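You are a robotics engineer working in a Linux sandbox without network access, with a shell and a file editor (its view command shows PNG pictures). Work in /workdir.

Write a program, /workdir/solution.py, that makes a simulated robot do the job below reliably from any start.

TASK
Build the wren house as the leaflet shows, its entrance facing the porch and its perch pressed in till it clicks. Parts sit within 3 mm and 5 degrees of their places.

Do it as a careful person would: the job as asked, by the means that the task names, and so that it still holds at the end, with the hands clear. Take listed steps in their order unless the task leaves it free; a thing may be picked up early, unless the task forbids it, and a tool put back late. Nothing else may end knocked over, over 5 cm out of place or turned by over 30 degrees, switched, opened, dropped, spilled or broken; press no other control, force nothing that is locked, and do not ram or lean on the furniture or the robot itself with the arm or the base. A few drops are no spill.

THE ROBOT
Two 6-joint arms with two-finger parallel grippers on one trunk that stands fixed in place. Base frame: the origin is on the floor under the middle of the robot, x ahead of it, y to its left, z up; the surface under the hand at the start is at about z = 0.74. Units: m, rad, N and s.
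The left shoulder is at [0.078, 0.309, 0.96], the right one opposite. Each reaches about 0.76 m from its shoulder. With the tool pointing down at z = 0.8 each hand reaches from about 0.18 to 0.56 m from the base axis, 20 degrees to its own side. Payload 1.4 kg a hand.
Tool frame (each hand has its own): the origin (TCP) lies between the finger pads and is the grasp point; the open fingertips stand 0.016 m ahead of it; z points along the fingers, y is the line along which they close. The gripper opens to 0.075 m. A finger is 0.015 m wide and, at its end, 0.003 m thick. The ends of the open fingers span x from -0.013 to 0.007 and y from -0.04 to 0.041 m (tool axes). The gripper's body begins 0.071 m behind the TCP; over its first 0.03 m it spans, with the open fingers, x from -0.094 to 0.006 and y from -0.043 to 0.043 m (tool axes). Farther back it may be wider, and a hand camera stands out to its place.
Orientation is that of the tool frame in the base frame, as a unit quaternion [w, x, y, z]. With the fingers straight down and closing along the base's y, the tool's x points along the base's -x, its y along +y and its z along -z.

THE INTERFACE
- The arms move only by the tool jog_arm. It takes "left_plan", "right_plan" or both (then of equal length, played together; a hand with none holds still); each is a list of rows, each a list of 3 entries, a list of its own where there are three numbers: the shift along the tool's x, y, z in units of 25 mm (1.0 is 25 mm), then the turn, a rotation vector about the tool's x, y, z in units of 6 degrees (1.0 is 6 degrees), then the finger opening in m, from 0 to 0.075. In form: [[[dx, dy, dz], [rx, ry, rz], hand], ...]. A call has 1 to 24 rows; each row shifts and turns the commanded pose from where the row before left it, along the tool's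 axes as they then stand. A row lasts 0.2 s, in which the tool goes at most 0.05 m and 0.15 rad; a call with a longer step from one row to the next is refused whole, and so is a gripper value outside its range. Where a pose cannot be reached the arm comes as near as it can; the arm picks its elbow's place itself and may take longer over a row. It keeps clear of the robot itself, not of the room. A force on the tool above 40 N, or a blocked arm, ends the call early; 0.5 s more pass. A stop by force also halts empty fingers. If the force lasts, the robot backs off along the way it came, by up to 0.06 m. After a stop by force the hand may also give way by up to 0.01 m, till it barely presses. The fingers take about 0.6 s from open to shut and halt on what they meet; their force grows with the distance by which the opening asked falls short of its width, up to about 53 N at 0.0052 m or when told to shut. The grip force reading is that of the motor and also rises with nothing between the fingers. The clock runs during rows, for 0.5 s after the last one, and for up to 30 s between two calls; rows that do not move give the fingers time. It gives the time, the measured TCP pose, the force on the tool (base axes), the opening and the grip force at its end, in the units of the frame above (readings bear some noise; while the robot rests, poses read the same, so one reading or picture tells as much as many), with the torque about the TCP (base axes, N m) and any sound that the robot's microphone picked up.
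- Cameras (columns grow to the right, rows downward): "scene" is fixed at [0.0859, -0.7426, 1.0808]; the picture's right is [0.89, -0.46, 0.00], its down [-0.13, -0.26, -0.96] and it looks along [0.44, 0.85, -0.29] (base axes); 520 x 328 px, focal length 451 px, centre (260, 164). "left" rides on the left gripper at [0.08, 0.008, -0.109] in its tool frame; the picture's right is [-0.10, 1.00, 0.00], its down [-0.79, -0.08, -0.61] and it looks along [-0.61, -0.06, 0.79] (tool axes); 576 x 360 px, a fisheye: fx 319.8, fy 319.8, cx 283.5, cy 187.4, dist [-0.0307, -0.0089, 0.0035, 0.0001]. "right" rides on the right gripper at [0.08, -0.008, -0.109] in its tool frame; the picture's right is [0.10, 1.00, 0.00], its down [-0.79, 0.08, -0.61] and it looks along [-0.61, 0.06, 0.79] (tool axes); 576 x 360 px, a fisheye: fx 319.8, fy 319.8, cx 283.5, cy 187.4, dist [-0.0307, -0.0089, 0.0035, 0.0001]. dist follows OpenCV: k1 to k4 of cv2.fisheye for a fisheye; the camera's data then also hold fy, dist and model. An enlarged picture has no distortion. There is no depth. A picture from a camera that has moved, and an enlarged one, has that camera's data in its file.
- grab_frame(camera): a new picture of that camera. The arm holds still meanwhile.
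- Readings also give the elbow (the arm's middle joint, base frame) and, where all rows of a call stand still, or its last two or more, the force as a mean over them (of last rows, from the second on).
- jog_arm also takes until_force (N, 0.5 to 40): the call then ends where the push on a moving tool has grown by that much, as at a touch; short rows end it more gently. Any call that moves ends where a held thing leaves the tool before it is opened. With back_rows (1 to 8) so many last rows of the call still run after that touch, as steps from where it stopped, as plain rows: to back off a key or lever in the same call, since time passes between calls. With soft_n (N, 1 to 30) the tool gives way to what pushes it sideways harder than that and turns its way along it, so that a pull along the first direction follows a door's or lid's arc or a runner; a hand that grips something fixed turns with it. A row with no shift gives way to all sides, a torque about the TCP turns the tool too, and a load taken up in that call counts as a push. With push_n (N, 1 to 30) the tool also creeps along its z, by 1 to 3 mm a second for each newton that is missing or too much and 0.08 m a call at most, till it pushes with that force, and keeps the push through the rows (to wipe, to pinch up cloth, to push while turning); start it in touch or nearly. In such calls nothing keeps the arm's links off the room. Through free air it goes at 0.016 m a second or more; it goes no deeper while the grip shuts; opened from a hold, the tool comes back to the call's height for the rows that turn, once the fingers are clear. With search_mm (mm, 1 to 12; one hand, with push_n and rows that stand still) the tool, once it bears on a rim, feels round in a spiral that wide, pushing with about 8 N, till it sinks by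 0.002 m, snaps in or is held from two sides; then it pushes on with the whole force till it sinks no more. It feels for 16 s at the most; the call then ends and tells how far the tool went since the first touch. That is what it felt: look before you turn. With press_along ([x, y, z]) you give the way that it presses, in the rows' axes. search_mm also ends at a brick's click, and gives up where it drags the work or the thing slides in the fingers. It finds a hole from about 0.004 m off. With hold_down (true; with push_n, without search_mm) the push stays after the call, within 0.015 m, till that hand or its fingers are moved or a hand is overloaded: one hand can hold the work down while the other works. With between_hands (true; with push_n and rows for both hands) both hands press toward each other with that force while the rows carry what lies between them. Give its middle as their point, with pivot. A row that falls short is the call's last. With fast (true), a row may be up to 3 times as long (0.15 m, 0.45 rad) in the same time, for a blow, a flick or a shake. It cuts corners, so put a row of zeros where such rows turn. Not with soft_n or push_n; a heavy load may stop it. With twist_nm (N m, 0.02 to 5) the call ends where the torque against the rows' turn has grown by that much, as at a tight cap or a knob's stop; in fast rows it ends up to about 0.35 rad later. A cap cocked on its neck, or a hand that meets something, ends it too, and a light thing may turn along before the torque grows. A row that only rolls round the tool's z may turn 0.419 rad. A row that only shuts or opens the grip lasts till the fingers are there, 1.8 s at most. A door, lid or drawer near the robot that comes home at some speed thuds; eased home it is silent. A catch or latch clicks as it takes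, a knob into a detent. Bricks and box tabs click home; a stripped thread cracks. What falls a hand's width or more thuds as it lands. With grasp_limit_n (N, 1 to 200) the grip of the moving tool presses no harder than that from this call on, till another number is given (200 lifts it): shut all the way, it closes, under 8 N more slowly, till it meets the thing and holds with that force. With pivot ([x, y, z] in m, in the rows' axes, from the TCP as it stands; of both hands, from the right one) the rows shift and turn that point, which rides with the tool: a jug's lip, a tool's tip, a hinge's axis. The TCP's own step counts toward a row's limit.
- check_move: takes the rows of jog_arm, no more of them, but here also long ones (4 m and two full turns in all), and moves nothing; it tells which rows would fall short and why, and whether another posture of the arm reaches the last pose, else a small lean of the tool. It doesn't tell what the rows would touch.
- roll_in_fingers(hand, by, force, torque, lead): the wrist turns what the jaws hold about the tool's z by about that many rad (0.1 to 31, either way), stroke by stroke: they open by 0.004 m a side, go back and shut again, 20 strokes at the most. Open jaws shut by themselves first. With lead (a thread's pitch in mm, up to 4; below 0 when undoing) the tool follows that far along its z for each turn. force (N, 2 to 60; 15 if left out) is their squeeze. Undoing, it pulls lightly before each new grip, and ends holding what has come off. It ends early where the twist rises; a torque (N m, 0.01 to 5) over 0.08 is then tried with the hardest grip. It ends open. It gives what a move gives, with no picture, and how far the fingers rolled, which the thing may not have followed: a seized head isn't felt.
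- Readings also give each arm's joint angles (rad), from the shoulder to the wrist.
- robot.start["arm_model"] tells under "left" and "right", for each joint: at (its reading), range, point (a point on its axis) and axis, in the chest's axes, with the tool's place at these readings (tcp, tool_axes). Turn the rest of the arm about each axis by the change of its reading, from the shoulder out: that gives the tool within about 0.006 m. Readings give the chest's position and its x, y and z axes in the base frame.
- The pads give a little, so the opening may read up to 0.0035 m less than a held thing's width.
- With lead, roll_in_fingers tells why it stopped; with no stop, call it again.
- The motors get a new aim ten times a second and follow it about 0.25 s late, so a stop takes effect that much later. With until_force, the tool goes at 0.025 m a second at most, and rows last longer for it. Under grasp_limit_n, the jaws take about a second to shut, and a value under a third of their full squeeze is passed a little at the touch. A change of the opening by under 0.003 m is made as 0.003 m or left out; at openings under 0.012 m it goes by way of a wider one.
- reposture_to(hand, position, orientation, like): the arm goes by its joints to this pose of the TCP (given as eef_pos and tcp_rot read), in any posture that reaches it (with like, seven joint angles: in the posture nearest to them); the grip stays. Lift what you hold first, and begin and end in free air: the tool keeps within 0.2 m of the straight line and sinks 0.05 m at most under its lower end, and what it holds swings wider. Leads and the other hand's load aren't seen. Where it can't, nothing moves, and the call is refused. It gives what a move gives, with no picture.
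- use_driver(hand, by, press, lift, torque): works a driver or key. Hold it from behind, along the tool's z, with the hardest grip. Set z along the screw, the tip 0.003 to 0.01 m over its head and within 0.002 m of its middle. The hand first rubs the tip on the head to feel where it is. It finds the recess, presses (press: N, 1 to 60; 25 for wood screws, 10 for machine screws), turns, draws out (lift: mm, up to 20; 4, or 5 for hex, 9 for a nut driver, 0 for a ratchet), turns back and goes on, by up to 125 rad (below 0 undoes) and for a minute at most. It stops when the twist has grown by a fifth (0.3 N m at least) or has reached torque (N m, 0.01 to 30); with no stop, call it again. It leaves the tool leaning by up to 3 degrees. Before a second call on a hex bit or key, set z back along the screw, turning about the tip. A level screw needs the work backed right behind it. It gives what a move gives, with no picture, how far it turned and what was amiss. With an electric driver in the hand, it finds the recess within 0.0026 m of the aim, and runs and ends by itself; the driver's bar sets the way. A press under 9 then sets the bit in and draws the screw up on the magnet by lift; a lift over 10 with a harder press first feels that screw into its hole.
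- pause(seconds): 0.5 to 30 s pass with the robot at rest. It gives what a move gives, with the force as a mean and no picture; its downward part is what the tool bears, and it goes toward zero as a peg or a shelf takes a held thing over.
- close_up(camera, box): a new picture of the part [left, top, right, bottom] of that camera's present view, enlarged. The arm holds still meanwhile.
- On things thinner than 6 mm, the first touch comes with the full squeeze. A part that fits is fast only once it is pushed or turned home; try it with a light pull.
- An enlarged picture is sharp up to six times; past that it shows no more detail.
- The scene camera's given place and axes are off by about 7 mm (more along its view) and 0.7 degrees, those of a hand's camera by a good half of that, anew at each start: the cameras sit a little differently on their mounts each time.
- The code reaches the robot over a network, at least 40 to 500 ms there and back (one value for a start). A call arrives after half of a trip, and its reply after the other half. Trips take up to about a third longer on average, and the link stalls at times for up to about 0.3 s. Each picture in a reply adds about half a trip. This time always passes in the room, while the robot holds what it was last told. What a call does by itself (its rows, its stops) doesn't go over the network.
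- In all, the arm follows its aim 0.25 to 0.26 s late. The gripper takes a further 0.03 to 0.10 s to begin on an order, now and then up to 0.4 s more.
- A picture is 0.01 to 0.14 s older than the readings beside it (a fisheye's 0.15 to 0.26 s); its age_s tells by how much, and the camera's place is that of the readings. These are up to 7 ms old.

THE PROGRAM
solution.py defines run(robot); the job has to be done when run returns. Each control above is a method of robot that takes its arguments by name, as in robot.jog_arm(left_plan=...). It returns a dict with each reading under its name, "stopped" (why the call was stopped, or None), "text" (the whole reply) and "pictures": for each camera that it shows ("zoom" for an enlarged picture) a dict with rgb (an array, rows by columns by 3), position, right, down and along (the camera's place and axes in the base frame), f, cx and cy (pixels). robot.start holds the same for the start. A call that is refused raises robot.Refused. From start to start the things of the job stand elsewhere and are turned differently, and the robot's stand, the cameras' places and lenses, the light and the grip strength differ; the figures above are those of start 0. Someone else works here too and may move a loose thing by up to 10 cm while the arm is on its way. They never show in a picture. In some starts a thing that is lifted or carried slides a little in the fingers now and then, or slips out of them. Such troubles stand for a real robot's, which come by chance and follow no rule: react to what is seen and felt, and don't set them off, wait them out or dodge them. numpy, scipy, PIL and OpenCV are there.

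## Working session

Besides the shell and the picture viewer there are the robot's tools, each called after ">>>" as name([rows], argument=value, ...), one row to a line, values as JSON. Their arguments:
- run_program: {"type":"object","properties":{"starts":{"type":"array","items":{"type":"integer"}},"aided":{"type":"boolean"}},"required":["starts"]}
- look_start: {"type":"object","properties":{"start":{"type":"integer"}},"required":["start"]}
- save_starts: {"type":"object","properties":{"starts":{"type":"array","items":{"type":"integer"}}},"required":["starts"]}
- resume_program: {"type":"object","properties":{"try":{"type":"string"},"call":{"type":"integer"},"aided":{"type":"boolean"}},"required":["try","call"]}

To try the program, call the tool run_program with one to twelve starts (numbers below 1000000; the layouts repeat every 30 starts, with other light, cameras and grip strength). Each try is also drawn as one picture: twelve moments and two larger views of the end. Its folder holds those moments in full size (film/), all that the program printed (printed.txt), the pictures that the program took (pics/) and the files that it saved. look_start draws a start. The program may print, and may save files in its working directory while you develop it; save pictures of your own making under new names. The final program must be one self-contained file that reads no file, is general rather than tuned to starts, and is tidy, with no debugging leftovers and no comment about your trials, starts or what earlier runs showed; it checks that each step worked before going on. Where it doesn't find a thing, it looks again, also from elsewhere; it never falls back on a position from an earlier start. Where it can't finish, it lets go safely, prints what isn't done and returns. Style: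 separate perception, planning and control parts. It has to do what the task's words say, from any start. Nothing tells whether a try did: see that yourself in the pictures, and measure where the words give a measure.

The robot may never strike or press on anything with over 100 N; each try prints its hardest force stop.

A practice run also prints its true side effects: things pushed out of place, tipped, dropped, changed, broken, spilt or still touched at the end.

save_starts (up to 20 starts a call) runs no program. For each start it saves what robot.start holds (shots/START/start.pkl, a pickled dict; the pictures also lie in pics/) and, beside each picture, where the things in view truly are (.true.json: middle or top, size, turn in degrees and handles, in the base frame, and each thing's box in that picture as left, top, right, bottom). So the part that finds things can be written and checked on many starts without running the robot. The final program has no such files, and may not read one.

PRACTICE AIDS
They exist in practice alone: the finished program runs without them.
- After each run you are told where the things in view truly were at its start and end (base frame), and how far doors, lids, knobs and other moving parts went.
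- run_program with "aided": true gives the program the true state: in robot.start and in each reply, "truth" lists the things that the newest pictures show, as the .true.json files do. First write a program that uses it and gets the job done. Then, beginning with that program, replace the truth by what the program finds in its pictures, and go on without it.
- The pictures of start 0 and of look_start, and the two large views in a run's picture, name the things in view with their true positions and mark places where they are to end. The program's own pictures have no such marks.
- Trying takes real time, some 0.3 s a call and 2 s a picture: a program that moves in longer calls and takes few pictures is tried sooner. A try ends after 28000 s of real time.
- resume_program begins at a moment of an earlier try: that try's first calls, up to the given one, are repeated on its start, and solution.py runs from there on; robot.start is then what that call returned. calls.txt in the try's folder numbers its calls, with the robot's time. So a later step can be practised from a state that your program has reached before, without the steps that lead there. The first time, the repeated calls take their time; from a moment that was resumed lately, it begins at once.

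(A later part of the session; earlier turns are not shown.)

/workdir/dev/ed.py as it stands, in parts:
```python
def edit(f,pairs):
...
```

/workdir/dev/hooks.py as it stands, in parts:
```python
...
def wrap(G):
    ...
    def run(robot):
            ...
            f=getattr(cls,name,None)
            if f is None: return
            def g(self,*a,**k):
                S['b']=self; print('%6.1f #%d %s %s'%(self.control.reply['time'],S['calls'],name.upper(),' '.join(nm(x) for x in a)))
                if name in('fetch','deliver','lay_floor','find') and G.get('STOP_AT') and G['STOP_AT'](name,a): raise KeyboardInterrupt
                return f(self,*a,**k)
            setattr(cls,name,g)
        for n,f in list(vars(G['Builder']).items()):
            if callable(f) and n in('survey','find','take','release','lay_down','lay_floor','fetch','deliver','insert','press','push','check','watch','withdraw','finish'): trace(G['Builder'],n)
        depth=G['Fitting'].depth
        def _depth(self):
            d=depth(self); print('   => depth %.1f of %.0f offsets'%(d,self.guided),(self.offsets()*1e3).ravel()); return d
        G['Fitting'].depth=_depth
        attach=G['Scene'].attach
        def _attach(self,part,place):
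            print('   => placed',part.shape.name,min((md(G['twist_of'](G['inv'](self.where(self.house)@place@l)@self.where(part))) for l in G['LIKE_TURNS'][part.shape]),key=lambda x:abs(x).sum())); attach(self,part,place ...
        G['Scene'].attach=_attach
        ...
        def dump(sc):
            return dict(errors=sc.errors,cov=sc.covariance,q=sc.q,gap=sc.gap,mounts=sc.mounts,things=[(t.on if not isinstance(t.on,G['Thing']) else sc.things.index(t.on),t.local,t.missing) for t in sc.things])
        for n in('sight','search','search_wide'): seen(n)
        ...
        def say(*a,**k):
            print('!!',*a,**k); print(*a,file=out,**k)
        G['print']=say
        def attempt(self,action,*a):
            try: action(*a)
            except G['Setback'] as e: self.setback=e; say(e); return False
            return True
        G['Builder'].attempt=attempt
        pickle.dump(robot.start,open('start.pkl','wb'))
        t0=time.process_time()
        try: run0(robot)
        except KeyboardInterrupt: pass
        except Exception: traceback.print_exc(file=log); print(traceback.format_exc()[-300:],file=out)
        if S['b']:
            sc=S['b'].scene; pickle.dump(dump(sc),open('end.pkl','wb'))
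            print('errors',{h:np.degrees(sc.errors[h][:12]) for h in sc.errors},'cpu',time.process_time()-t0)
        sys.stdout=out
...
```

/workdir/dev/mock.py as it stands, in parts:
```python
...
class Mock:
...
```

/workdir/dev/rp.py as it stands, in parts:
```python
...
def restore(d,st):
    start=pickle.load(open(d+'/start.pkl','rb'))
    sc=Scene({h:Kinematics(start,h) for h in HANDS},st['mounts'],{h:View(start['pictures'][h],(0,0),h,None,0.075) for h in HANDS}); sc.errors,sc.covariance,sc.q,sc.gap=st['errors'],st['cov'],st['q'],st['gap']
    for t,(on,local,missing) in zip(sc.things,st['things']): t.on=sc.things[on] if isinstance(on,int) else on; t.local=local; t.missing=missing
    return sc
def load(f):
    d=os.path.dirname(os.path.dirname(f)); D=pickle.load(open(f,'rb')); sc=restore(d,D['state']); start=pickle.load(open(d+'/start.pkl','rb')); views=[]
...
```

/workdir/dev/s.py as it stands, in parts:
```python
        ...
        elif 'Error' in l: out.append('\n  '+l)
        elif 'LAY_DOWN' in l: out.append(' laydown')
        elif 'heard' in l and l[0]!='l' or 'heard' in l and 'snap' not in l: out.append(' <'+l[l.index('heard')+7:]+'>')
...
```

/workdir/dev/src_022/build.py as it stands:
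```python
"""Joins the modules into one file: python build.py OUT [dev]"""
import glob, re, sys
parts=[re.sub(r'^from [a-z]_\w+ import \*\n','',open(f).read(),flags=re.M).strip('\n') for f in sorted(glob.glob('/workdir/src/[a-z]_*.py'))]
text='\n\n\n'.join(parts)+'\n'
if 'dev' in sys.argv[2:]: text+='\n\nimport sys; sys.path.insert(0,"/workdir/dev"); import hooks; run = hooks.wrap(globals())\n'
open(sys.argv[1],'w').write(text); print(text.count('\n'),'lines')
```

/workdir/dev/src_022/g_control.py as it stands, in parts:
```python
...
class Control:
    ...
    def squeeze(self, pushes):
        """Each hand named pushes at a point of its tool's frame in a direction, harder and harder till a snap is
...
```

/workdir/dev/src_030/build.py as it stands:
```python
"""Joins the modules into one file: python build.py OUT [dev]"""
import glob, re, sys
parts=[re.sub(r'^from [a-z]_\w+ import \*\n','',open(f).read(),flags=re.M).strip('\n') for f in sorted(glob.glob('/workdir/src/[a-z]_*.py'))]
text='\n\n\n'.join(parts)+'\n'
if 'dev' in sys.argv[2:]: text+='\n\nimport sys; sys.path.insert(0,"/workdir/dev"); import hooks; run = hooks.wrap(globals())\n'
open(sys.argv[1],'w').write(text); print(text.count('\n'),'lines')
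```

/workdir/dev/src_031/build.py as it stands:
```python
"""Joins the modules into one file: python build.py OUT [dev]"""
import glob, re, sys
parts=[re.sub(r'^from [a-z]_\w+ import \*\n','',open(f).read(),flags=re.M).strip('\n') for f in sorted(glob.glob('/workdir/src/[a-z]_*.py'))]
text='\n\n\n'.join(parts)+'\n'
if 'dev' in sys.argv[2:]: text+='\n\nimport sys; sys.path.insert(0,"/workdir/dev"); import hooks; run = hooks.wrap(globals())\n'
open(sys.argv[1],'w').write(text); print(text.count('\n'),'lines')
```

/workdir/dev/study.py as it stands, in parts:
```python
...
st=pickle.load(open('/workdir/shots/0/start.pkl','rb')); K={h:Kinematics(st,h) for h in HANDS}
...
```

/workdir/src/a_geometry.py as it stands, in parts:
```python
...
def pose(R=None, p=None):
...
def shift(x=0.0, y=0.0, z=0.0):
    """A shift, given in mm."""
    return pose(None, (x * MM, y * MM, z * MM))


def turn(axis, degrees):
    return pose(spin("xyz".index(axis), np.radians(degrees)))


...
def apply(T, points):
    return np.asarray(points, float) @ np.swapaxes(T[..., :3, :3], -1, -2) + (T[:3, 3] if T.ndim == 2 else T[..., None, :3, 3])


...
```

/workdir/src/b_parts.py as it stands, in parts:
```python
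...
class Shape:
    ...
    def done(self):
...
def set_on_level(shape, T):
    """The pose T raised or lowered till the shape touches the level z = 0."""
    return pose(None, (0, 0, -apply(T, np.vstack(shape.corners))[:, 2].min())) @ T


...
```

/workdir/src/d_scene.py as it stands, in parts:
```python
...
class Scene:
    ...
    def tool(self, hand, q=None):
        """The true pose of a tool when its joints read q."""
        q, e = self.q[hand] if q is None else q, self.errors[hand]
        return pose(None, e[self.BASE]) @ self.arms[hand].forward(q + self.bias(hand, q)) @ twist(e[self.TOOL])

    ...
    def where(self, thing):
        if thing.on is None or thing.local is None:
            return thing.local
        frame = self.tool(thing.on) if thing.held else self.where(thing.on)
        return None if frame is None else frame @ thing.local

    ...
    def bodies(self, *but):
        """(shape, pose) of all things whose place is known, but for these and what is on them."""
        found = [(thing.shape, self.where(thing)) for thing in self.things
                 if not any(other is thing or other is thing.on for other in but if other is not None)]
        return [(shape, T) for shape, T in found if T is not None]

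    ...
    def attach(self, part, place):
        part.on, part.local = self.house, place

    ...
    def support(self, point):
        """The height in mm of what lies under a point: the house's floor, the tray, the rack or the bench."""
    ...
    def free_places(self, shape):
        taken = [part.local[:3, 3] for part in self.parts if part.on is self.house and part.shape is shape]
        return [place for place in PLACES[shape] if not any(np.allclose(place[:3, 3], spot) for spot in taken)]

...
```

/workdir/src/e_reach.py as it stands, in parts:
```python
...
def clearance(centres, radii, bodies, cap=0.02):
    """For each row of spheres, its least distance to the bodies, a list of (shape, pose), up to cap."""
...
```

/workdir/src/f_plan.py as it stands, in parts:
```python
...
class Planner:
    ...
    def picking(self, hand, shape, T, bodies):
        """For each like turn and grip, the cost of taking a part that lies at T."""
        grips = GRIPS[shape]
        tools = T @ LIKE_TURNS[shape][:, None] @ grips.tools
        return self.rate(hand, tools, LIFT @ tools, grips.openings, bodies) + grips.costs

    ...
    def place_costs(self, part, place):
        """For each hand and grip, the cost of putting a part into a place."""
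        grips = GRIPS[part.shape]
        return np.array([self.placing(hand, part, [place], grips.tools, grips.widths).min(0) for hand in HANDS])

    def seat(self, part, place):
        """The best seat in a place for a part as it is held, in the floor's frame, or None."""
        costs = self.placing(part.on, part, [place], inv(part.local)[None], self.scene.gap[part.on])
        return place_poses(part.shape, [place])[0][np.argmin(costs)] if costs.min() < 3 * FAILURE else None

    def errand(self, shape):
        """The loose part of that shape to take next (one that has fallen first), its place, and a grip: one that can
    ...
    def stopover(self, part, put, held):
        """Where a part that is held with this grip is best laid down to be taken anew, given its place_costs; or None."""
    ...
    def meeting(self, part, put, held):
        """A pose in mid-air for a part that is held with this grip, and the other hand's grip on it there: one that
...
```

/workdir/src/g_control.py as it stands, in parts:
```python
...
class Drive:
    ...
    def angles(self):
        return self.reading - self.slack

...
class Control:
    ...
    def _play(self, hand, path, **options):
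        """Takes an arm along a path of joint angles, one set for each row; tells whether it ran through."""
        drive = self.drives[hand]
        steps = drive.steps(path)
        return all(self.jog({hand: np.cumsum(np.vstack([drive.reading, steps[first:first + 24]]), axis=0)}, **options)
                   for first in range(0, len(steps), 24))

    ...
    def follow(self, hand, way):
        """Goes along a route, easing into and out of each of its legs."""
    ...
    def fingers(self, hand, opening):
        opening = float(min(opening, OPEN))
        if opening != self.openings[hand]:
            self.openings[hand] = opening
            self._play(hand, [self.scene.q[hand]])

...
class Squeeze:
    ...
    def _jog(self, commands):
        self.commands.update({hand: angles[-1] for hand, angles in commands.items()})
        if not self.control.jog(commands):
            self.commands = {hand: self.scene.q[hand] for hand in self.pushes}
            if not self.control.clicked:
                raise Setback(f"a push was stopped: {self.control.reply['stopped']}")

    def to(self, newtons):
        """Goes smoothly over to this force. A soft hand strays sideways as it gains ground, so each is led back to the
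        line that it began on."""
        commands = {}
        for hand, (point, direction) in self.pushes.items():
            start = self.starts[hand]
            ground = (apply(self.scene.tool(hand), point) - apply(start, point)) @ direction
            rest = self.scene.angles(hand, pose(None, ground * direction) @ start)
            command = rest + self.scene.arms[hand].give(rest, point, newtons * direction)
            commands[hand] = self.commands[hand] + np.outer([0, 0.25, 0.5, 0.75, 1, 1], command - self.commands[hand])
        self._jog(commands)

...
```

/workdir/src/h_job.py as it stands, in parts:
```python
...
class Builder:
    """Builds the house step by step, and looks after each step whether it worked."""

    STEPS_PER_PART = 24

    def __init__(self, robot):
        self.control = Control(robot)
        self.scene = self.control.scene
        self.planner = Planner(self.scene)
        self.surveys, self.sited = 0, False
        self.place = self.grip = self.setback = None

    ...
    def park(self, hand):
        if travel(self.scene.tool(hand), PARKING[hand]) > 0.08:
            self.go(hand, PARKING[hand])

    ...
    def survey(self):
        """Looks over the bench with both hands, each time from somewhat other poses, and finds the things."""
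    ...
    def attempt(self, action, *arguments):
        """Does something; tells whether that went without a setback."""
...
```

```bash
cd /workdir/dev; cat > t.py <<'EOF'
from ed import edit
edit('g_control.py',[
('''    def to(self, newtons):
''','''    def ground(self, hand):
        """How far a hand has gone in its direction."""
        point, direction = self.pushes[hand]
        return (apply(self.scene.tool(hand), point) - apply(self.starts[hand], point)) @ direction

    def to(self, newtons):
'''),
("""            start = self.starts[hand]
            ground = (apply(self.scene.tool(hand), point) - apply(start, point)) @ direction
            rest = self.scene.angles(hand, pose(None, ground * direction) @ start)
""","""            rest = self.scene.angles(hand, pose(None, self.ground(hand) * direction) @ self.starts[hand])
"""),
])
edit('h_job.py',[
("""            if not self.control.clicked:
                squeeze.to(newtons)
""","""            if self.control.clicked or max(map(squeeze.ground, HANDS)) > 0.02:
                break
            squeeze.to(newtons)
"""),
])
s=open('hooks.py').read()
s=s.replace("'survey','find','take','release','lay_down',","'survey','find','take','release','lay_down','regrip','hand_over','set_aside',")
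s=s.replace("(t.on if not isinstance(t.on,G['Thing']) else sc.things.index(t.on),t.local,t.missing) for t in sc.things])","(t.on if not isinstance(t.on,G['Thing']) else sc.things.index(t.on),t.local,t.missing) for t in sc.things],fallen=[t.fallen for t in sc.things])")
s=s.replace("        pickle.dump(robot.start,open('start.pkl','wb'))\n","""        if os.path.exists('/workdir/dev/DROP'):
            import json
            conf=json.load(open('/workdir/dev/DROP')); rng=np.random.default_rng(abs(hash(os.path.basename(os.getcwd())))%2**32); done=set(); follow=G['Control'].follow
            def _follow(self,hand,way):
                load=self.scene.load(hand)
                if load is not None and id(load) not in done and self.scene.load(G['OTHER'][hand]) is None:
                    done.add(id(load))
                    if rng.random()<conf.get(load.shape.name,0):
                        u=rng.uniform(0.15,1)*(len(way)-1); k=int(u); follow(self,hand,np.vstack([way[:k+1],way[k]+(u-k)*(way[k+1]-way[k])]))
                        print('   => DROP',load.shape.name,self.scene.where(load)[:3,3]*1e3); self.fingers(hand,self.scene.gap[hand]+0.012); self._play(hand,[self.scene.q[hand]]*3); self.fingers(hand,0.0)
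                follow(self,hand,way)
            G['Control'].follow=_follow
        pickle.dump(robot.start,open('start.pkl','wb'))
""")
open('hooks.py','w').write(s)
s=open('rp.py').read()
s=s.replace("    return sc\n","    for t,f in zip(sc.things,st.get('fallen',())): t.fallen=f\n    return sc\n",1)
open('rp.py','w').write(s)
s=open('s.py').read()
s=s.replace("        elif 'LAY_DOWN' in l","        elif 'HAND_OVER' in l: out.append(' handover')\n        elif 'SET_ASIDE' in l: out.append(' aside')\n        elif 'LAY_DOWN' in l")
open('s.py','w').write(s)
EOF
python t.py; cat > t2.py <<'EOF'
"""Planning check: fallen parts in random poses."""
import sys
args=sys.argv[1:]; sys.argv=sys.argv[:1]
exec(open('mock.py').read())
rng=np.random.default_rng(1)
LAY=int(args[0]); m=Mock(LAY); b=Builder(m); b.survey()
while not b.sited: b.attempt(b.lay_floor)
for h in HANDS: b.park(h)
sc,pl=b.scene,b.planner
for shape in LEAFLET_ORDER:
    part=next(p for p in sc.parts if p.shape is shape and p.on is not sc.house); home=(part.on,part.local); res=[]
    if shape is not PERCH:
      for trial in range(int(args[1])):
        rests=RESTS[shape] if shape in BOARDS else [RESTS[BEAM][1]] if shape is BEAM else [set_on_level(PANEL,turn('y',180+10*rng.choice([1])))]
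        while True:
            p=np.r_[rng.uniform((0.25,-0.3 if shape not in BOARDS else -0.1),(0.58,0.25)),0]; T=pose(None,p)@turn('z',rng.uniform(0,360))@rests[rng.integers(len(rests))]; T[:2,3]-=(T[:3,:3]@shape.middle)[:2]
            T[2,3]+=sc.support(apply(T,shape.middle))*MM
            if clearance(apply(shift(z=1)@T[None],shape.skin),0,sc.bodies(part))>0: break
        part.on,part.local,part.fallen=None,T,True; t0=time.time(); e=pl.errand(shape); t1=time.time()-t0
        if e is None or e[0] is not part:
            take=np.array([pl.picking(h,shape,T,sc.bodies(part)) for h in HANDS]); res.append('X%d'%np.isfinite(take).sum()+str((p[:2]*100).round())); continue
        _,place,g=e; put=pl.place_costs(part,place); part.on=g.hand; part.local=inv(g.tool); sc.gap[g.hand]=g.width
        if pl.seat(part,place) is not None: res.append('direct')
        else:
            mt=pl.meeting(part,put,g)
            if mt is None: res.append('stop' if pl.stopover(part,put,g) is not None else 'nomeet')
            else:
                part.on=mt[1].hand; part.local=inv(mt[1].tool); sc.gap[part.on]=mt[1].width; res.append('hand' if pl.seat(part,place) is not None else 'hand2')
        res[-1]+='%.0f'%t1
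      print(shape.name,' '.join(res),flush=True)
    part.on,part.local=home; part.fallen=False; sc.gap={h:0.075 for h in HANDS}; sc.attach(part,sc.free_places(shape)[0])
EOF
(timeout 560 python t2.py 3 8 > /tmp/a & timeout 560 python t2.py 11 8 >/tmp/b; wait); cat /tmp/a /tmp/b
```

```text
plain gable hand1 hand1 hand2 direct0 hand0 direct0 hand1 X0[26. 18.]
wall hand1 hand2 hand20 X0[27. -3.] hand2 X0[31. 12.] X0[27. 19.] X0[28.  7.]
wall hand1 X0[57. -4.] hand2 X0[53. -2.] hand1 X2[26.  0.] X2[26. -4.] hand1
entrance gable X0[56. -2.] hand1 hand0 hand1 hand3 X0[26. -5.] X0[26. -4.] direct0
roof panel X0[ 53. -10.] X0[ 53. -22.] X0[ 27. -17.] X0[ 53. -13.] X0[ 50. -17.] X0[44. 25.] X0[ 47. -24.] X0[ 31. -13.]
roof panel X0[ 29. -18.] X0[ 54. -12.] X0[ 27. -18.] X0[54. 25.] X0[ 52. -14.] X0[ 32. -12.] X0[ 56. -19.] X0[32. 21.]
ridge beam hand1 hand0 hand0 hand1 hand0 hand0 hand0 hand0
plain gable hand1 hand2 hand1 direct0 direct0 hand0 hand1 direct0
wall X0[30. 15.] X0[51. 14.] X0[46. 11.] hand1 hand0 hand0 hand1 hand0
wall hand1 hand2 hand0 X0[53. -2.] hand2 hand1 hand1 hand20
entrance gable X0[54.  5.] direct0 hand20 hand0 hand2 direct0 hand1 hand0
roof panel X0[ 51. -17.] X0[ 57. -10.] X0[ 49. -23.] X0[48. 17.] X0[53. -6.] X0[ 54. -12.] X0[54. -5.] X0[53. -9.]
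roof panel X0[ 50. -26.] X0[50.  9.] X0[52. 14.] X0[ 50. -22.] X0[ 52. -19.] X0[57.  9.] X0[26. 15.] X0[ 55. -22.]
ridge beam hand0 hand0 hand0 hand0 hand0 hand1 hand0 hand1
```

```bash
cd /workdir/dev; echo '{"plain gable":1,"entrance gable":1,"wall":1,"roof panel":1,"ridge beam":1,"perch":1}' > DROP; cd ../src; sed -i 's/    STEPS_PER_PART = 24/    STEPS_PER_PART = 14/' h_job.py; python build.py ../solution.py dev; sed -i 's/    STEPS_PER_PART = 14/    STEPS_PER_PART = 24/' h_job.py
```

```text
2602 lines
```

>>> run_program(starts=[0,1,2,4,5,7,8,9], aided=true)

```text
start 0: the program ran to its end; ended at 253 s after 136 calls; force stops 0; side effects: none; picture: runs/034_start0/film.png
truly, at the start (base frame, m): wren house floor middle [0.439, 0.062, 0.749], turned -75.0 degrees; plain gable middle [0.549, 0.353, 0.828], turned -86.0 degrees; entrance gable middle [0.479, 0.347, 0.828], turned -86.0 degrees; wren house wall middle [0.404, 0.341, 0.803], turned -86.0 degrees; roof panel middle [0.501, -0.158, 0.759], turned -87.0 degrees; wren house wall middle [0.334, 0.336, 0.803], turned -86.0 degrees; roof panel middle [0.506, -0.278, 0.759], turned -87.0 degrees; ridge beam middle [0.347, -0.189, 0.758], turned 3.0 degrees; perch middle [0.389, -0.306, 0.755], turned -155.0 degrees; slotted wall board middle [0.439, 0.344, 0.752], turned -86.0 degrees; roof parts board middle [0.448, -0.22, 0.751], turned -87.0 degrees
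truly, at the end (base frame, m): wren house floor middle [0.409, 0.107, 0.749], turned 29.0 degrees; plain gable middle [0.498, -0.048, 0.753], turned 36.0 degrees; entrance gable middle [0.479, 0.347, 0.828], turned -86.0 degrees; wren house wall middle [0.404, 0.341, 0.803], turned -86.0 degrees; roof panel middle [0.501, -0.158, 0.759], turned -87.0 degrees; wren house wall middle [0.334, 0.336, 0.803], turned -86.0 degrees; roof panel middle [0.506, -0.278, 0.759], turned -87.0 degrees; ridge beam middle [0.347, -0.189, 0.758], turned 3.0 degrees; perch middle [0.387, -0.304, 0.755], turned 137.0 degrees; slotted wall board middle [0.439, 0.344, 0.752], turned -86.0 degrees; roof parts board middle [0.448, -0.22, 0.751], turned -87.0 degrees
the floor is not seen where it should be
a straight move is out of reach
the plain gable slipped out of the fingers
a move was refused: row 1 steps farther than a row can; nothing moved
the plain gable is not seen where it should be
the plain gable is not seen where it should be
the plain gable is not seen where it should be
the fingers missed the plain gable
the fingers missed the plain gable
Not in place: plain gable, wall, wall, entrance gable, roof panel, roof panel, ridge beam, perch. Last setback: the fingers missed the plain gable.
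the plain gable is not seen where it should be

start 1: the program ran to its end; ended at 434 s after 277 calls; force stops 0; side effects: none; picture: runs/034_start1/film.png
truly, at the start (base frame, m): wren house floor middle [0.454, -0.018, 0.749], turned 101.0 degrees; plain gable middle [0.495, 0.239, 0.828], turned -100.0 degrees; entrance gable middle [0.426, 0.251, 0.828], turned -100.0 degrees; wren house wall middle [0.352, 0.264, 0.803], turned -100.0 degrees; roof panel middle [0.451, -0.229, 0.759], turned -95.0 degrees; wren house wall middle [0.283, 0.277, 0.803], turned -100.0 degrees; roof panel middle [0.481, -0.355, 0.759], turned -116.0 degrees; ridge beam middle [0.295, -0.24, 0.758], turned -5.0 degrees; perch middle [0.347, -0.282, 0.755], turned 144.0 degrees; roof parts board middle [0.391, -0.283, 0.751], turned -95.0 degrees; slotted wall board middle [0.387, 0.258, 0.752], turned -100.0 degrees
truly, at the end (base frame, m): wren house floor middle [0.246, -0.059, 0.749], turned 174.0 degrees; plain gable middle [0.239, -0.123, 0.821], turned -6.0 degrees; entrance gable middle [0.426, 0.251, 0.828], turned -100.0 degrees; wren house wall middle [0.411, 0.476, 0.792], turned 70.0 degrees; roof panel middle [0.451, -0.23, 0.759], turned -95.0 degrees; wren house wall middle [0.278, 0.093, 0.745], turned -163.0 degrees; roof panel middle [0.481, -0.355, 0.759], turned -116.0 degrees; ridge beam middle [0.295, -0.241, 0.758], turned -5.0 degrees; perch middle [0.348, -0.28, 0.755], turned 64.0 degrees; roof parts board middle [0.391, -0.284, 0.751], turned -95.0 degrees; slotted wall board middle [0.387, 0.258, 0.752], turned -100.0 degrees
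a move was refused: row 1 steps farther than a row can; nothing moved
the floor is not seen where it should be
the plain gable has slid in the fingers
the wall slipped out of the fingers
the fingers missed the wall
the fingers missed the wall
the fingers missed the wall
the fingers missed the wall
the fingers missed the wall
the fingers missed the wall
the fingers missed the wall
the fingers missed the wall
the fingers missed the wall
the fingers missed the wall
the fingers missed the wall
Not in place: wall, wall, entrance gable, roof panel, roof panel, ridge beam, perch. Last setback: the fingers missed the wall.

start 2: the program ran to its end; ended at 225 s after 100 calls; force stops 0; side effects: none; picture: runs/034_start2/film.png
truly, at the start (base frame, m): wren house floor middle [0.368, 0.057, 0.749], turned 31.0 degrees; plain gable middle [0.448, 0.349, 0.828], turned -82.0 degrees; entrance gable middle [0.379, 0.34, 0.828], turned -82.0 degrees; wren house wall middle [0.305, 0.329, 0.803], turned -82.0 degrees; roof panel middle [0.374, -0.161, 0.759], turned 82.0 degrees; wren house wall middle [0.235, 0.319, 0.803], turned -82.0 degrees; roof panel middle [0.409, -0.286, 0.759], turned -106.0 degrees; ridge beam middle [0.244, -0.185, 0.758], turned -1.0 degrees; perch middle [0.237, -0.3, 0.776], turned 89.0 degrees; roof parts board middle [0.343, -0.222, 0.751], turned -91.0 degrees; slotted wall board middle [0.339, 0.334, 0.752], turned -82.0 degrees
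truly, at the end (base frame, m): wren house floor middle [0.368, 0.056, 0.749], turned 31.0 degrees; plain gable middle [0.335, 0.112, 0.821], turned -149.0 degrees; entrance gable middle [0.378, 0.339, 0.828], turned -82.0 degrees; wren house wall middle [0.224, 0.04, 0.745], turned -74.0 degrees; roof panel middle [0.374, -0.161, 0.759], turned 82.0 degrees; wren house wall middle [0.303, 0.19, 0.751], turned -40.0 degrees; roof panel middle [0.409, -0.286, 0.759], turned -106.0 degrees; ridge beam middle [0.244, -0.185, 0.758], turned -1.0 degrees; perch middle [0.237, -0.3, 0.776], turned 89.0 degrees; slotted wall board middle [0.338, 0.334, 0.752], turned -82.0 degrees; roof parts board middle [0.343, -0.222, 0.751], turned -91.0 degrees
the plain gable slipped out of the fingers
the wall slipped out of the fingers
the wall slipped out of the fingers
no grip on the wall leads to its place
no grip on the wall leads to its place
no grip on the wall leads to its place
Not in place: wall, wall, entrance gable, roof panel, roof panel, ridge beam, perch. Last setback: no grip on the wall leads to its place.

start 4: the program ran to its end; ended at 1173 s after 681 calls; force stops 2, the hardest at 41 N; side effects: wren roof1 is still touched; picture: runs/034_start4/film.png
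truly, at the start (base frame, m): wren house floor middle [0.37, 0.094, 0.749], turned 137.0 degrees; plain gable middle [0.447, 0.341, 0.828], turned -97.0 degrees; entrance gable middle [0.377, 0.35, 0.828], turned -97.0 degrees; wren house wall middle [0.303, 0.359, 0.803], turned -97.0 degrees; roof panel middle [0.397, -0.111, 0.759], turned -90.0 degrees; wren house wall middle [0.233, 0.368, 0.803], turned -97.0 degrees; roof panel middle [0.383, -0.263, 0.759], turned -5.0 degrees; ridge beam middle [0.242, -0.135, 0.758], turned 0.0 degrees; perch middle [0.267, -0.264, 0.755], turned -23.0 degrees; slotted wall board middle [0.338, 0.355, 0.752], turned -97.0 degrees; roof parts board middle [0.342, -0.17, 0.751], turned -90.0 degrees
truly, at the end (base frame, m): wren house floor middle [0.286, 0.1, 0.749], turned -172.0 degrees; plain gable middle [0.295, 0.036, 0.821], turned -172.0 degrees; entrance gable middle [0.281, 0.135, 0.821], turned -172.0 degrees; wren house wall middle [0.239, 0.079, 0.796], turned -82.0 degrees; roof panel middle [0.397, -0.111, 0.759], turned -90.0 degrees; wren house wall middle [0.338, 0.093, 0.796], turned -82.0 degrees; roof panel middle [0.27, -0.422, 0.93], turned -3.0 degrees; ridge beam middle [0.242, -0.135, 0.758], turned 0.0 degrees; perch middle [0.267, -0.264, 0.755], turned -23.0 degrees; slotted wall board middle [0.337, 0.355, 0.752], turned -97.0 degrees; roof parts board middle [0.342, -0.17, 0.751], turned -90.0 degrees
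the plain gable slipped out of the fingers
the wall slipped out of the fingers
the wall slipped out of the fingers
the wall is not seen where it should be
no grip on the wall leads to its place
there is no free route
a move was refused: row 1 steps farther than a row can; nothing moved
the left hand does not get to where it should
the roof panel slipped out of the fingers
the roof panel has slid in the fingers
the roof panel does not go in
the roof panel does not go in
the roof panel has slid in the fingers
a straight move is out of reach
Not in place: roof panel, roof panel, ridge beam, perch. Last setback: a straight move is out of reach.
the roof panel can be laid down nowhere

start 5: the program ran to its end; ended at 127 s after 56 calls; force stops 0; side effects: none; picture: runs/034_start5/film.png
truly, at the start (base frame, m): wren house floor middle [0.295, 0.151, 0.749], turned 150.0 degrees; plain gable middle [0.452, 0.39, 0.828], turned -90.0 degrees; entrance gable middle [0.382, 0.39, 0.828], turned -90.0 degrees; wren house wall middle [0.307, 0.39, 0.803], turned -90.0 degrees; roof panel middle [0.343, -0.08, 0.759], turned 14.0 degrees; wren house wall middle [0.237, 0.39, 0.803], turned -90.0 degrees; roof panel middle [0.427, -0.259, 0.759], turned -54.0 degrees; ridge beam middle [0.244, -0.138, 0.758], turned 1.0 degrees; perch middle [0.278, -0.278, 0.755], turned 85.0 degrees; roof parts board middle [0.345, -0.17, 0.751], turned -89.0 degrees; slotted wall board middle [0.342, 0.39, 0.752], turned -90.0 degrees; wren house leaflet middle [0.654, 0.194, 0.873], turned -81.0 degrees
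truly, at the end (base frame, m): wren house floor middle [0.323, 0.138, 0.749], turned 46.0 degrees; plain gable middle [0.463, 0.201, 0.754], turned 127.0 degrees; entrance gable middle [0.382, 0.39, 0.828], turned -90.0 degrees; wren house wall middle [0.307, 0.39, 0.803], turned -90.0 degrees; roof panel middle [0.343, -0.08, 0.759], turned 14.0 degrees; wren house wall middle [0.237, 0.39, 0.803], turned -90.0 degrees; roof panel middle [0.427, -0.259, 0.759], turned -54.0 degrees; ridge beam middle [0.244, -0.138, 0.758], turned 1.0 degrees; perch middle [0.278, -0.278, 0.755], turned 85.0 degrees; slotted wall board middle [0.342, 0.39, 0.752], turned -90.0 degrees; roof parts board middle [0.345, -0.17, 0.751], turned -89.0 degrees
the plain gable slipped out of the fingers
no grip on the plain gable leads to its place
no grip on the plain gable leads to its place
no grip on the plain gable leads to its place
no grip on the plain gable leads to its place
no grip on the plain gable leads to its place
Not in place: plain gable, wall, wall, entrance gable, roof panel, roof panel, ridge beam, perch. Last setback: no grip on the plain gable leads to its place.

start 7: the program ran to its end; ended at 781 s after 403 calls; force stops 0; side effects: none; picture: runs/034_start7/film.png
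truly, at the start (base frame, m): wren house floor middle [0.385, 0.09, 0.749], turned 21.0 degrees; plain gable middle [0.449, 0.358, 0.828], turned -103.0 degrees; entrance gable middle [0.381, 0.373, 0.828], turned -103.0 degrees; wren house wall middle [0.308, 0.39, 0.803], turned -103.0 degrees; roof panel middle [0.393, -0.099, 0.759], turned 85.0 degrees; wren house wall middle [0.239, 0.406, 0.803], turned -103.0 degrees; roof panel middle [0.417, -0.268, 0.759], turned 171.0 degrees; ridge beam middle [0.247, -0.146, 0.758], turned -4.0 degrees; perch middle [0.293, -0.081, 0.755], turned 125.0 degrees; roof parts board middle [0.344, -0.188, 0.751], turned -94.0 degrees; slotted wall board middle [0.342, 0.382, 0.752], turned -103.0 degrees; wren house leaflet middle [0.663, 0.069, 0.873], turned -96.0 degrees
truly, at the end (base frame, m): wren house floor middle [0.385, 0.09, 0.749], turned 21.0 degrees; plain gable middle [0.361, 0.151, 0.821], turned -159.0 degrees; entrance gable middle [0.397, 0.058, 0.821], turned 21.0 degrees; wren house wall middle [0.426, 0.123, 0.796], turned 111.0 degrees; roof panel middle [0.427, 0.124, 0.868], turned 21.0 degrees; wren house wall middle [0.332, 0.086, 0.796], turned 111.0 degrees; roof panel middle [0.331, 0.086, 0.868], turned -159.0 degrees; ridge beam middle [0.221, -0.017, 0.749], turned -88.0 degrees; perch middle [0.293, -0.081, 0.755], turned 125.0 degrees; slotted wall board middle [0.342, 0.382, 0.752], turned -103.0 degrees; roof parts board middle [0.344, -0.188, 0.751], turned -94.0 degrees
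the plain gable slipped out of the fingers
the plain gable slipped out of the fingers
the plain gable slipped out of the fingers
a straight move is out of reach
the wall slipped out of the fingers
the wall is not seen where it should be
the wall slipped out of the fingers
a move was refused: row 1 steps farther than a row can; nothing moved
the roof panel slipped out of the fingers
the roof panel slipped out of the fingers
the roof panel is not seen where it should be
the ridge beam slipped out of the fingers
no grip on the ridge beam leads to its place
no grip on the ridge beam leads to its place
no grip on the ridge beam leads to its place
no grip on the ridge beam leads to its place
no grip on the ridge beam leads to its place
no grip on the ridge beam leads to its place
Not in place: ridge beam, perch. Last setback: no grip on the ridge beam leads to its place.

start 8: the program ran to its end; ended at 117 s after 57 calls; force stops 0; side effects: none; picture: runs/034_start8/film.png
truly, at the start (base frame, m): wren house floor middle [0.439, 0.061, 0.749], turned -158.0 degrees; plain gable middle [0.552, 0.29, 0.828], turned -90.0 degrees; entrance gable middle [0.482, 0.29, 0.828], turned -90.0 degrees; wren house wall middle [0.407, 0.29, 0.803], turned -90.0 degrees; roof panel middle [0.48, -0.215, 0.759], turned 17.0 degrees; wren house wall middle [0.337, 0.29, 0.803], turned -90.0 degrees; roof panel middle [0.485, -0.365, 0.759], turned -96.0 degrees; ridge beam middle [0.341, -0.254, 0.758], turned -6.0 degrees; perch middle [0.376, -0.351, 0.755], turned 5.0 degrees; slotted wall board middle [0.442, 0.29, 0.752], turned -90.0 degrees; roof parts board middle [0.436, -0.299, 0.751], turned -96.0 degrees
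truly, at the end (base frame, m): wren house floor middle [0.35, -0.032, 0.749], turned 15.0 degrees; plain gable middle [0.355, 0.141, 0.751], turned -175.0 degrees; entrance gable middle [0.482, 0.29, 0.828], turned -90.0 degrees; wren house wall middle [0.407, 0.29, 0.803], turned -90.0 degrees; roof panel middle [0.48, -0.215, 0.759], turned 17.0 degrees; wren house wall middle [0.337, 0.29, 0.803], turned -90.0 degrees; roof panel middle [0.485, -0.365, 0.759], turned -96.0 degrees; ridge beam middle [0.341, -0.254, 0.758], turned -6.0 degrees; perch middle [0.376, -0.351, 0.755], turned 5.0 degrees; roof parts board middle [0.436, -0.299, 0.751], turned -96.0 degrees; slotted wall board middle [0.442, 0.29, 0.752], turned -90.0 degrees
the plain gable slipped out of the fingers
no grip on the plain gable leads to its place
no grip on the plain gable leads to its place
no grip on the plain gable leads to its place
no grip on the plain gable leads to its place
no grip on the plain gable leads to its place
Not in place: plain gable, wall, wall, entrance gable, roof panel, roof panel, ridge beam, perch. Last setback: no grip on the plain gable leads to its place.

start 9: the program ran to its end; ended at 979 s after 602 calls; force stops 1, the hardest at 41 N; side effects: none; picture: runs/034_start9/film.png
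truly, at the start (base frame, m): wren house floor middle [0.285, -0.022, 0.749], turned 66.0 degrees; plain gable middle [0.447, 0.227, 0.828], turned -95.0 degrees; entrance gable middle [0.377, 0.233, 0.828], turned -95.0 degrees; wren house wall middle [0.303, 0.239, 0.803], turned -95.0 degrees; roof panel middle [0.422, -0.237, 0.759], turned 90.0 degrees; wren house wall middle [0.233, 0.245, 0.803], turned -95.0 degrees; roof panel middle [0.44, -0.387, 0.759], turned -118.0 degrees; ridge beam middle [0.238, -0.269, 0.758], turned -3.0 degrees; perch middle [0.328, -0.413, 0.755], turned -122.0 degrees; roof parts board middle [0.336, -0.309, 0.751], turned -93.0 degrees; slotted wall board middle [0.337, 0.236, 0.752], turned -95.0 degrees; wren house leaflet middle [0.657, -0.078, 0.873], turned -90.0 degrees
truly, at the end (base frame, m): wren house floor middle [0.309, 0.022, 0.749], turned -14.0 degrees; plain gable middle [0.324, 0.085, 0.821], turned -13.0 degrees; entrance gable middle [0.301, -0.012, 0.821], turned -13.0 degrees; wren house wall middle [0.361, 0.025, 0.796], turned 77.0 degrees; roof panel middle [0.262, 0.048, 0.868], turned 166.0 degrees; roof panel middle [0.363, 0.025, 0.868], turned -14.0 degrees; ridge beam middle [0.312, 0.037, 0.892], turned -14.0 degrees; perch middle [0.431, -0.011, 0.746], turned -29.0 degrees; roof parts board middle [0.336, -0.309, 0.751], turned -93.0 degrees; slotted wall board middle [0.337, 0.236, 0.752], turned -95.0 degrees
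a move was refused: row 1 steps farther than a row can; nothing moved
a move was refused: row 1 steps farther than a row can; nothing moved
the wall has slid in the fingers
the left hand does not get to where it should
the wall slipped out of the fingers
the entrance gable slipped out of the fingers
the fingers missed the entrance gable
the entrance gable is not seen where it should be
the roof panel slipped out of the fingers
the roof panel slipped out of the fingers
no grip on the roof panel leads to its place
there is no free route
there is no free route
the ridge beam slipped out of the fingers
the perch slipped out of the fingers
the other hand cannot back the house
the other hand cannot back the house
the other hand cannot back the house
the other hand cannot back the house
Not in place: perch. Last setback: the other hand cannot back the house.
```

```bash
cd /workdir; ls; ls dev; ls runs | tail -20; cat dev/DROP; wc -l src/*.py
```

```text
dev
mont.py
pics
runs
shots
solution.py
src
start0
DROP
KEEP
__pycache__
allplan.sh
an1.py
an2.py
an3.py
an4.py
an_share.py
calib.py
calib2.py
corpus.py
dbg.py
draw.py
ed.py
exp1.py
exp_stir.py
explore.py
fing.py
fing2.py
hooks.py
jumps.py
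kerr.py
kerr2.py
kin.py
layouts.pkl
m.py
mkexp.sh
mock.py
mock2.py
parts0.py
plot.py
press.py
resume_part.py
rp.py
s.py
shapes.py
snaps.py
src_022
src_030
src_031
study.py
t.py
t1.py
t2.py
t_guard.py
t_k.py
t_lag.py
t_p2.py
t_perch.py
t_plan.py
t_share.py
t_stock.py
t_survey.py
t_survey2.py
t_survey3.py
t_x.py
takes.py
vis.py
030_start142
030_start145
030_start147
030_start153
030_start182
031_start200
031_start201
031_start203
031_start204
032_start203
032_start233
033_start203
034_start0
034_start1
034_start2
034_start4
034_start5
034_start7
034_start8
034_start9
{"plain gable":1,"entrance gable":1,"wall":1,"roof panel":1,"ridge beam":1,"perch":1}
   114 src/a_geometry.py
   272 src/b_parts.py
     6 src/build.py
   349 src/c_vision.py
   440 src/d_scene.py
   221 src/e_reach.py
   529 src/f_plan.py
   210 src/g_control.py
   465 src/h_job.py
  2606 total
```

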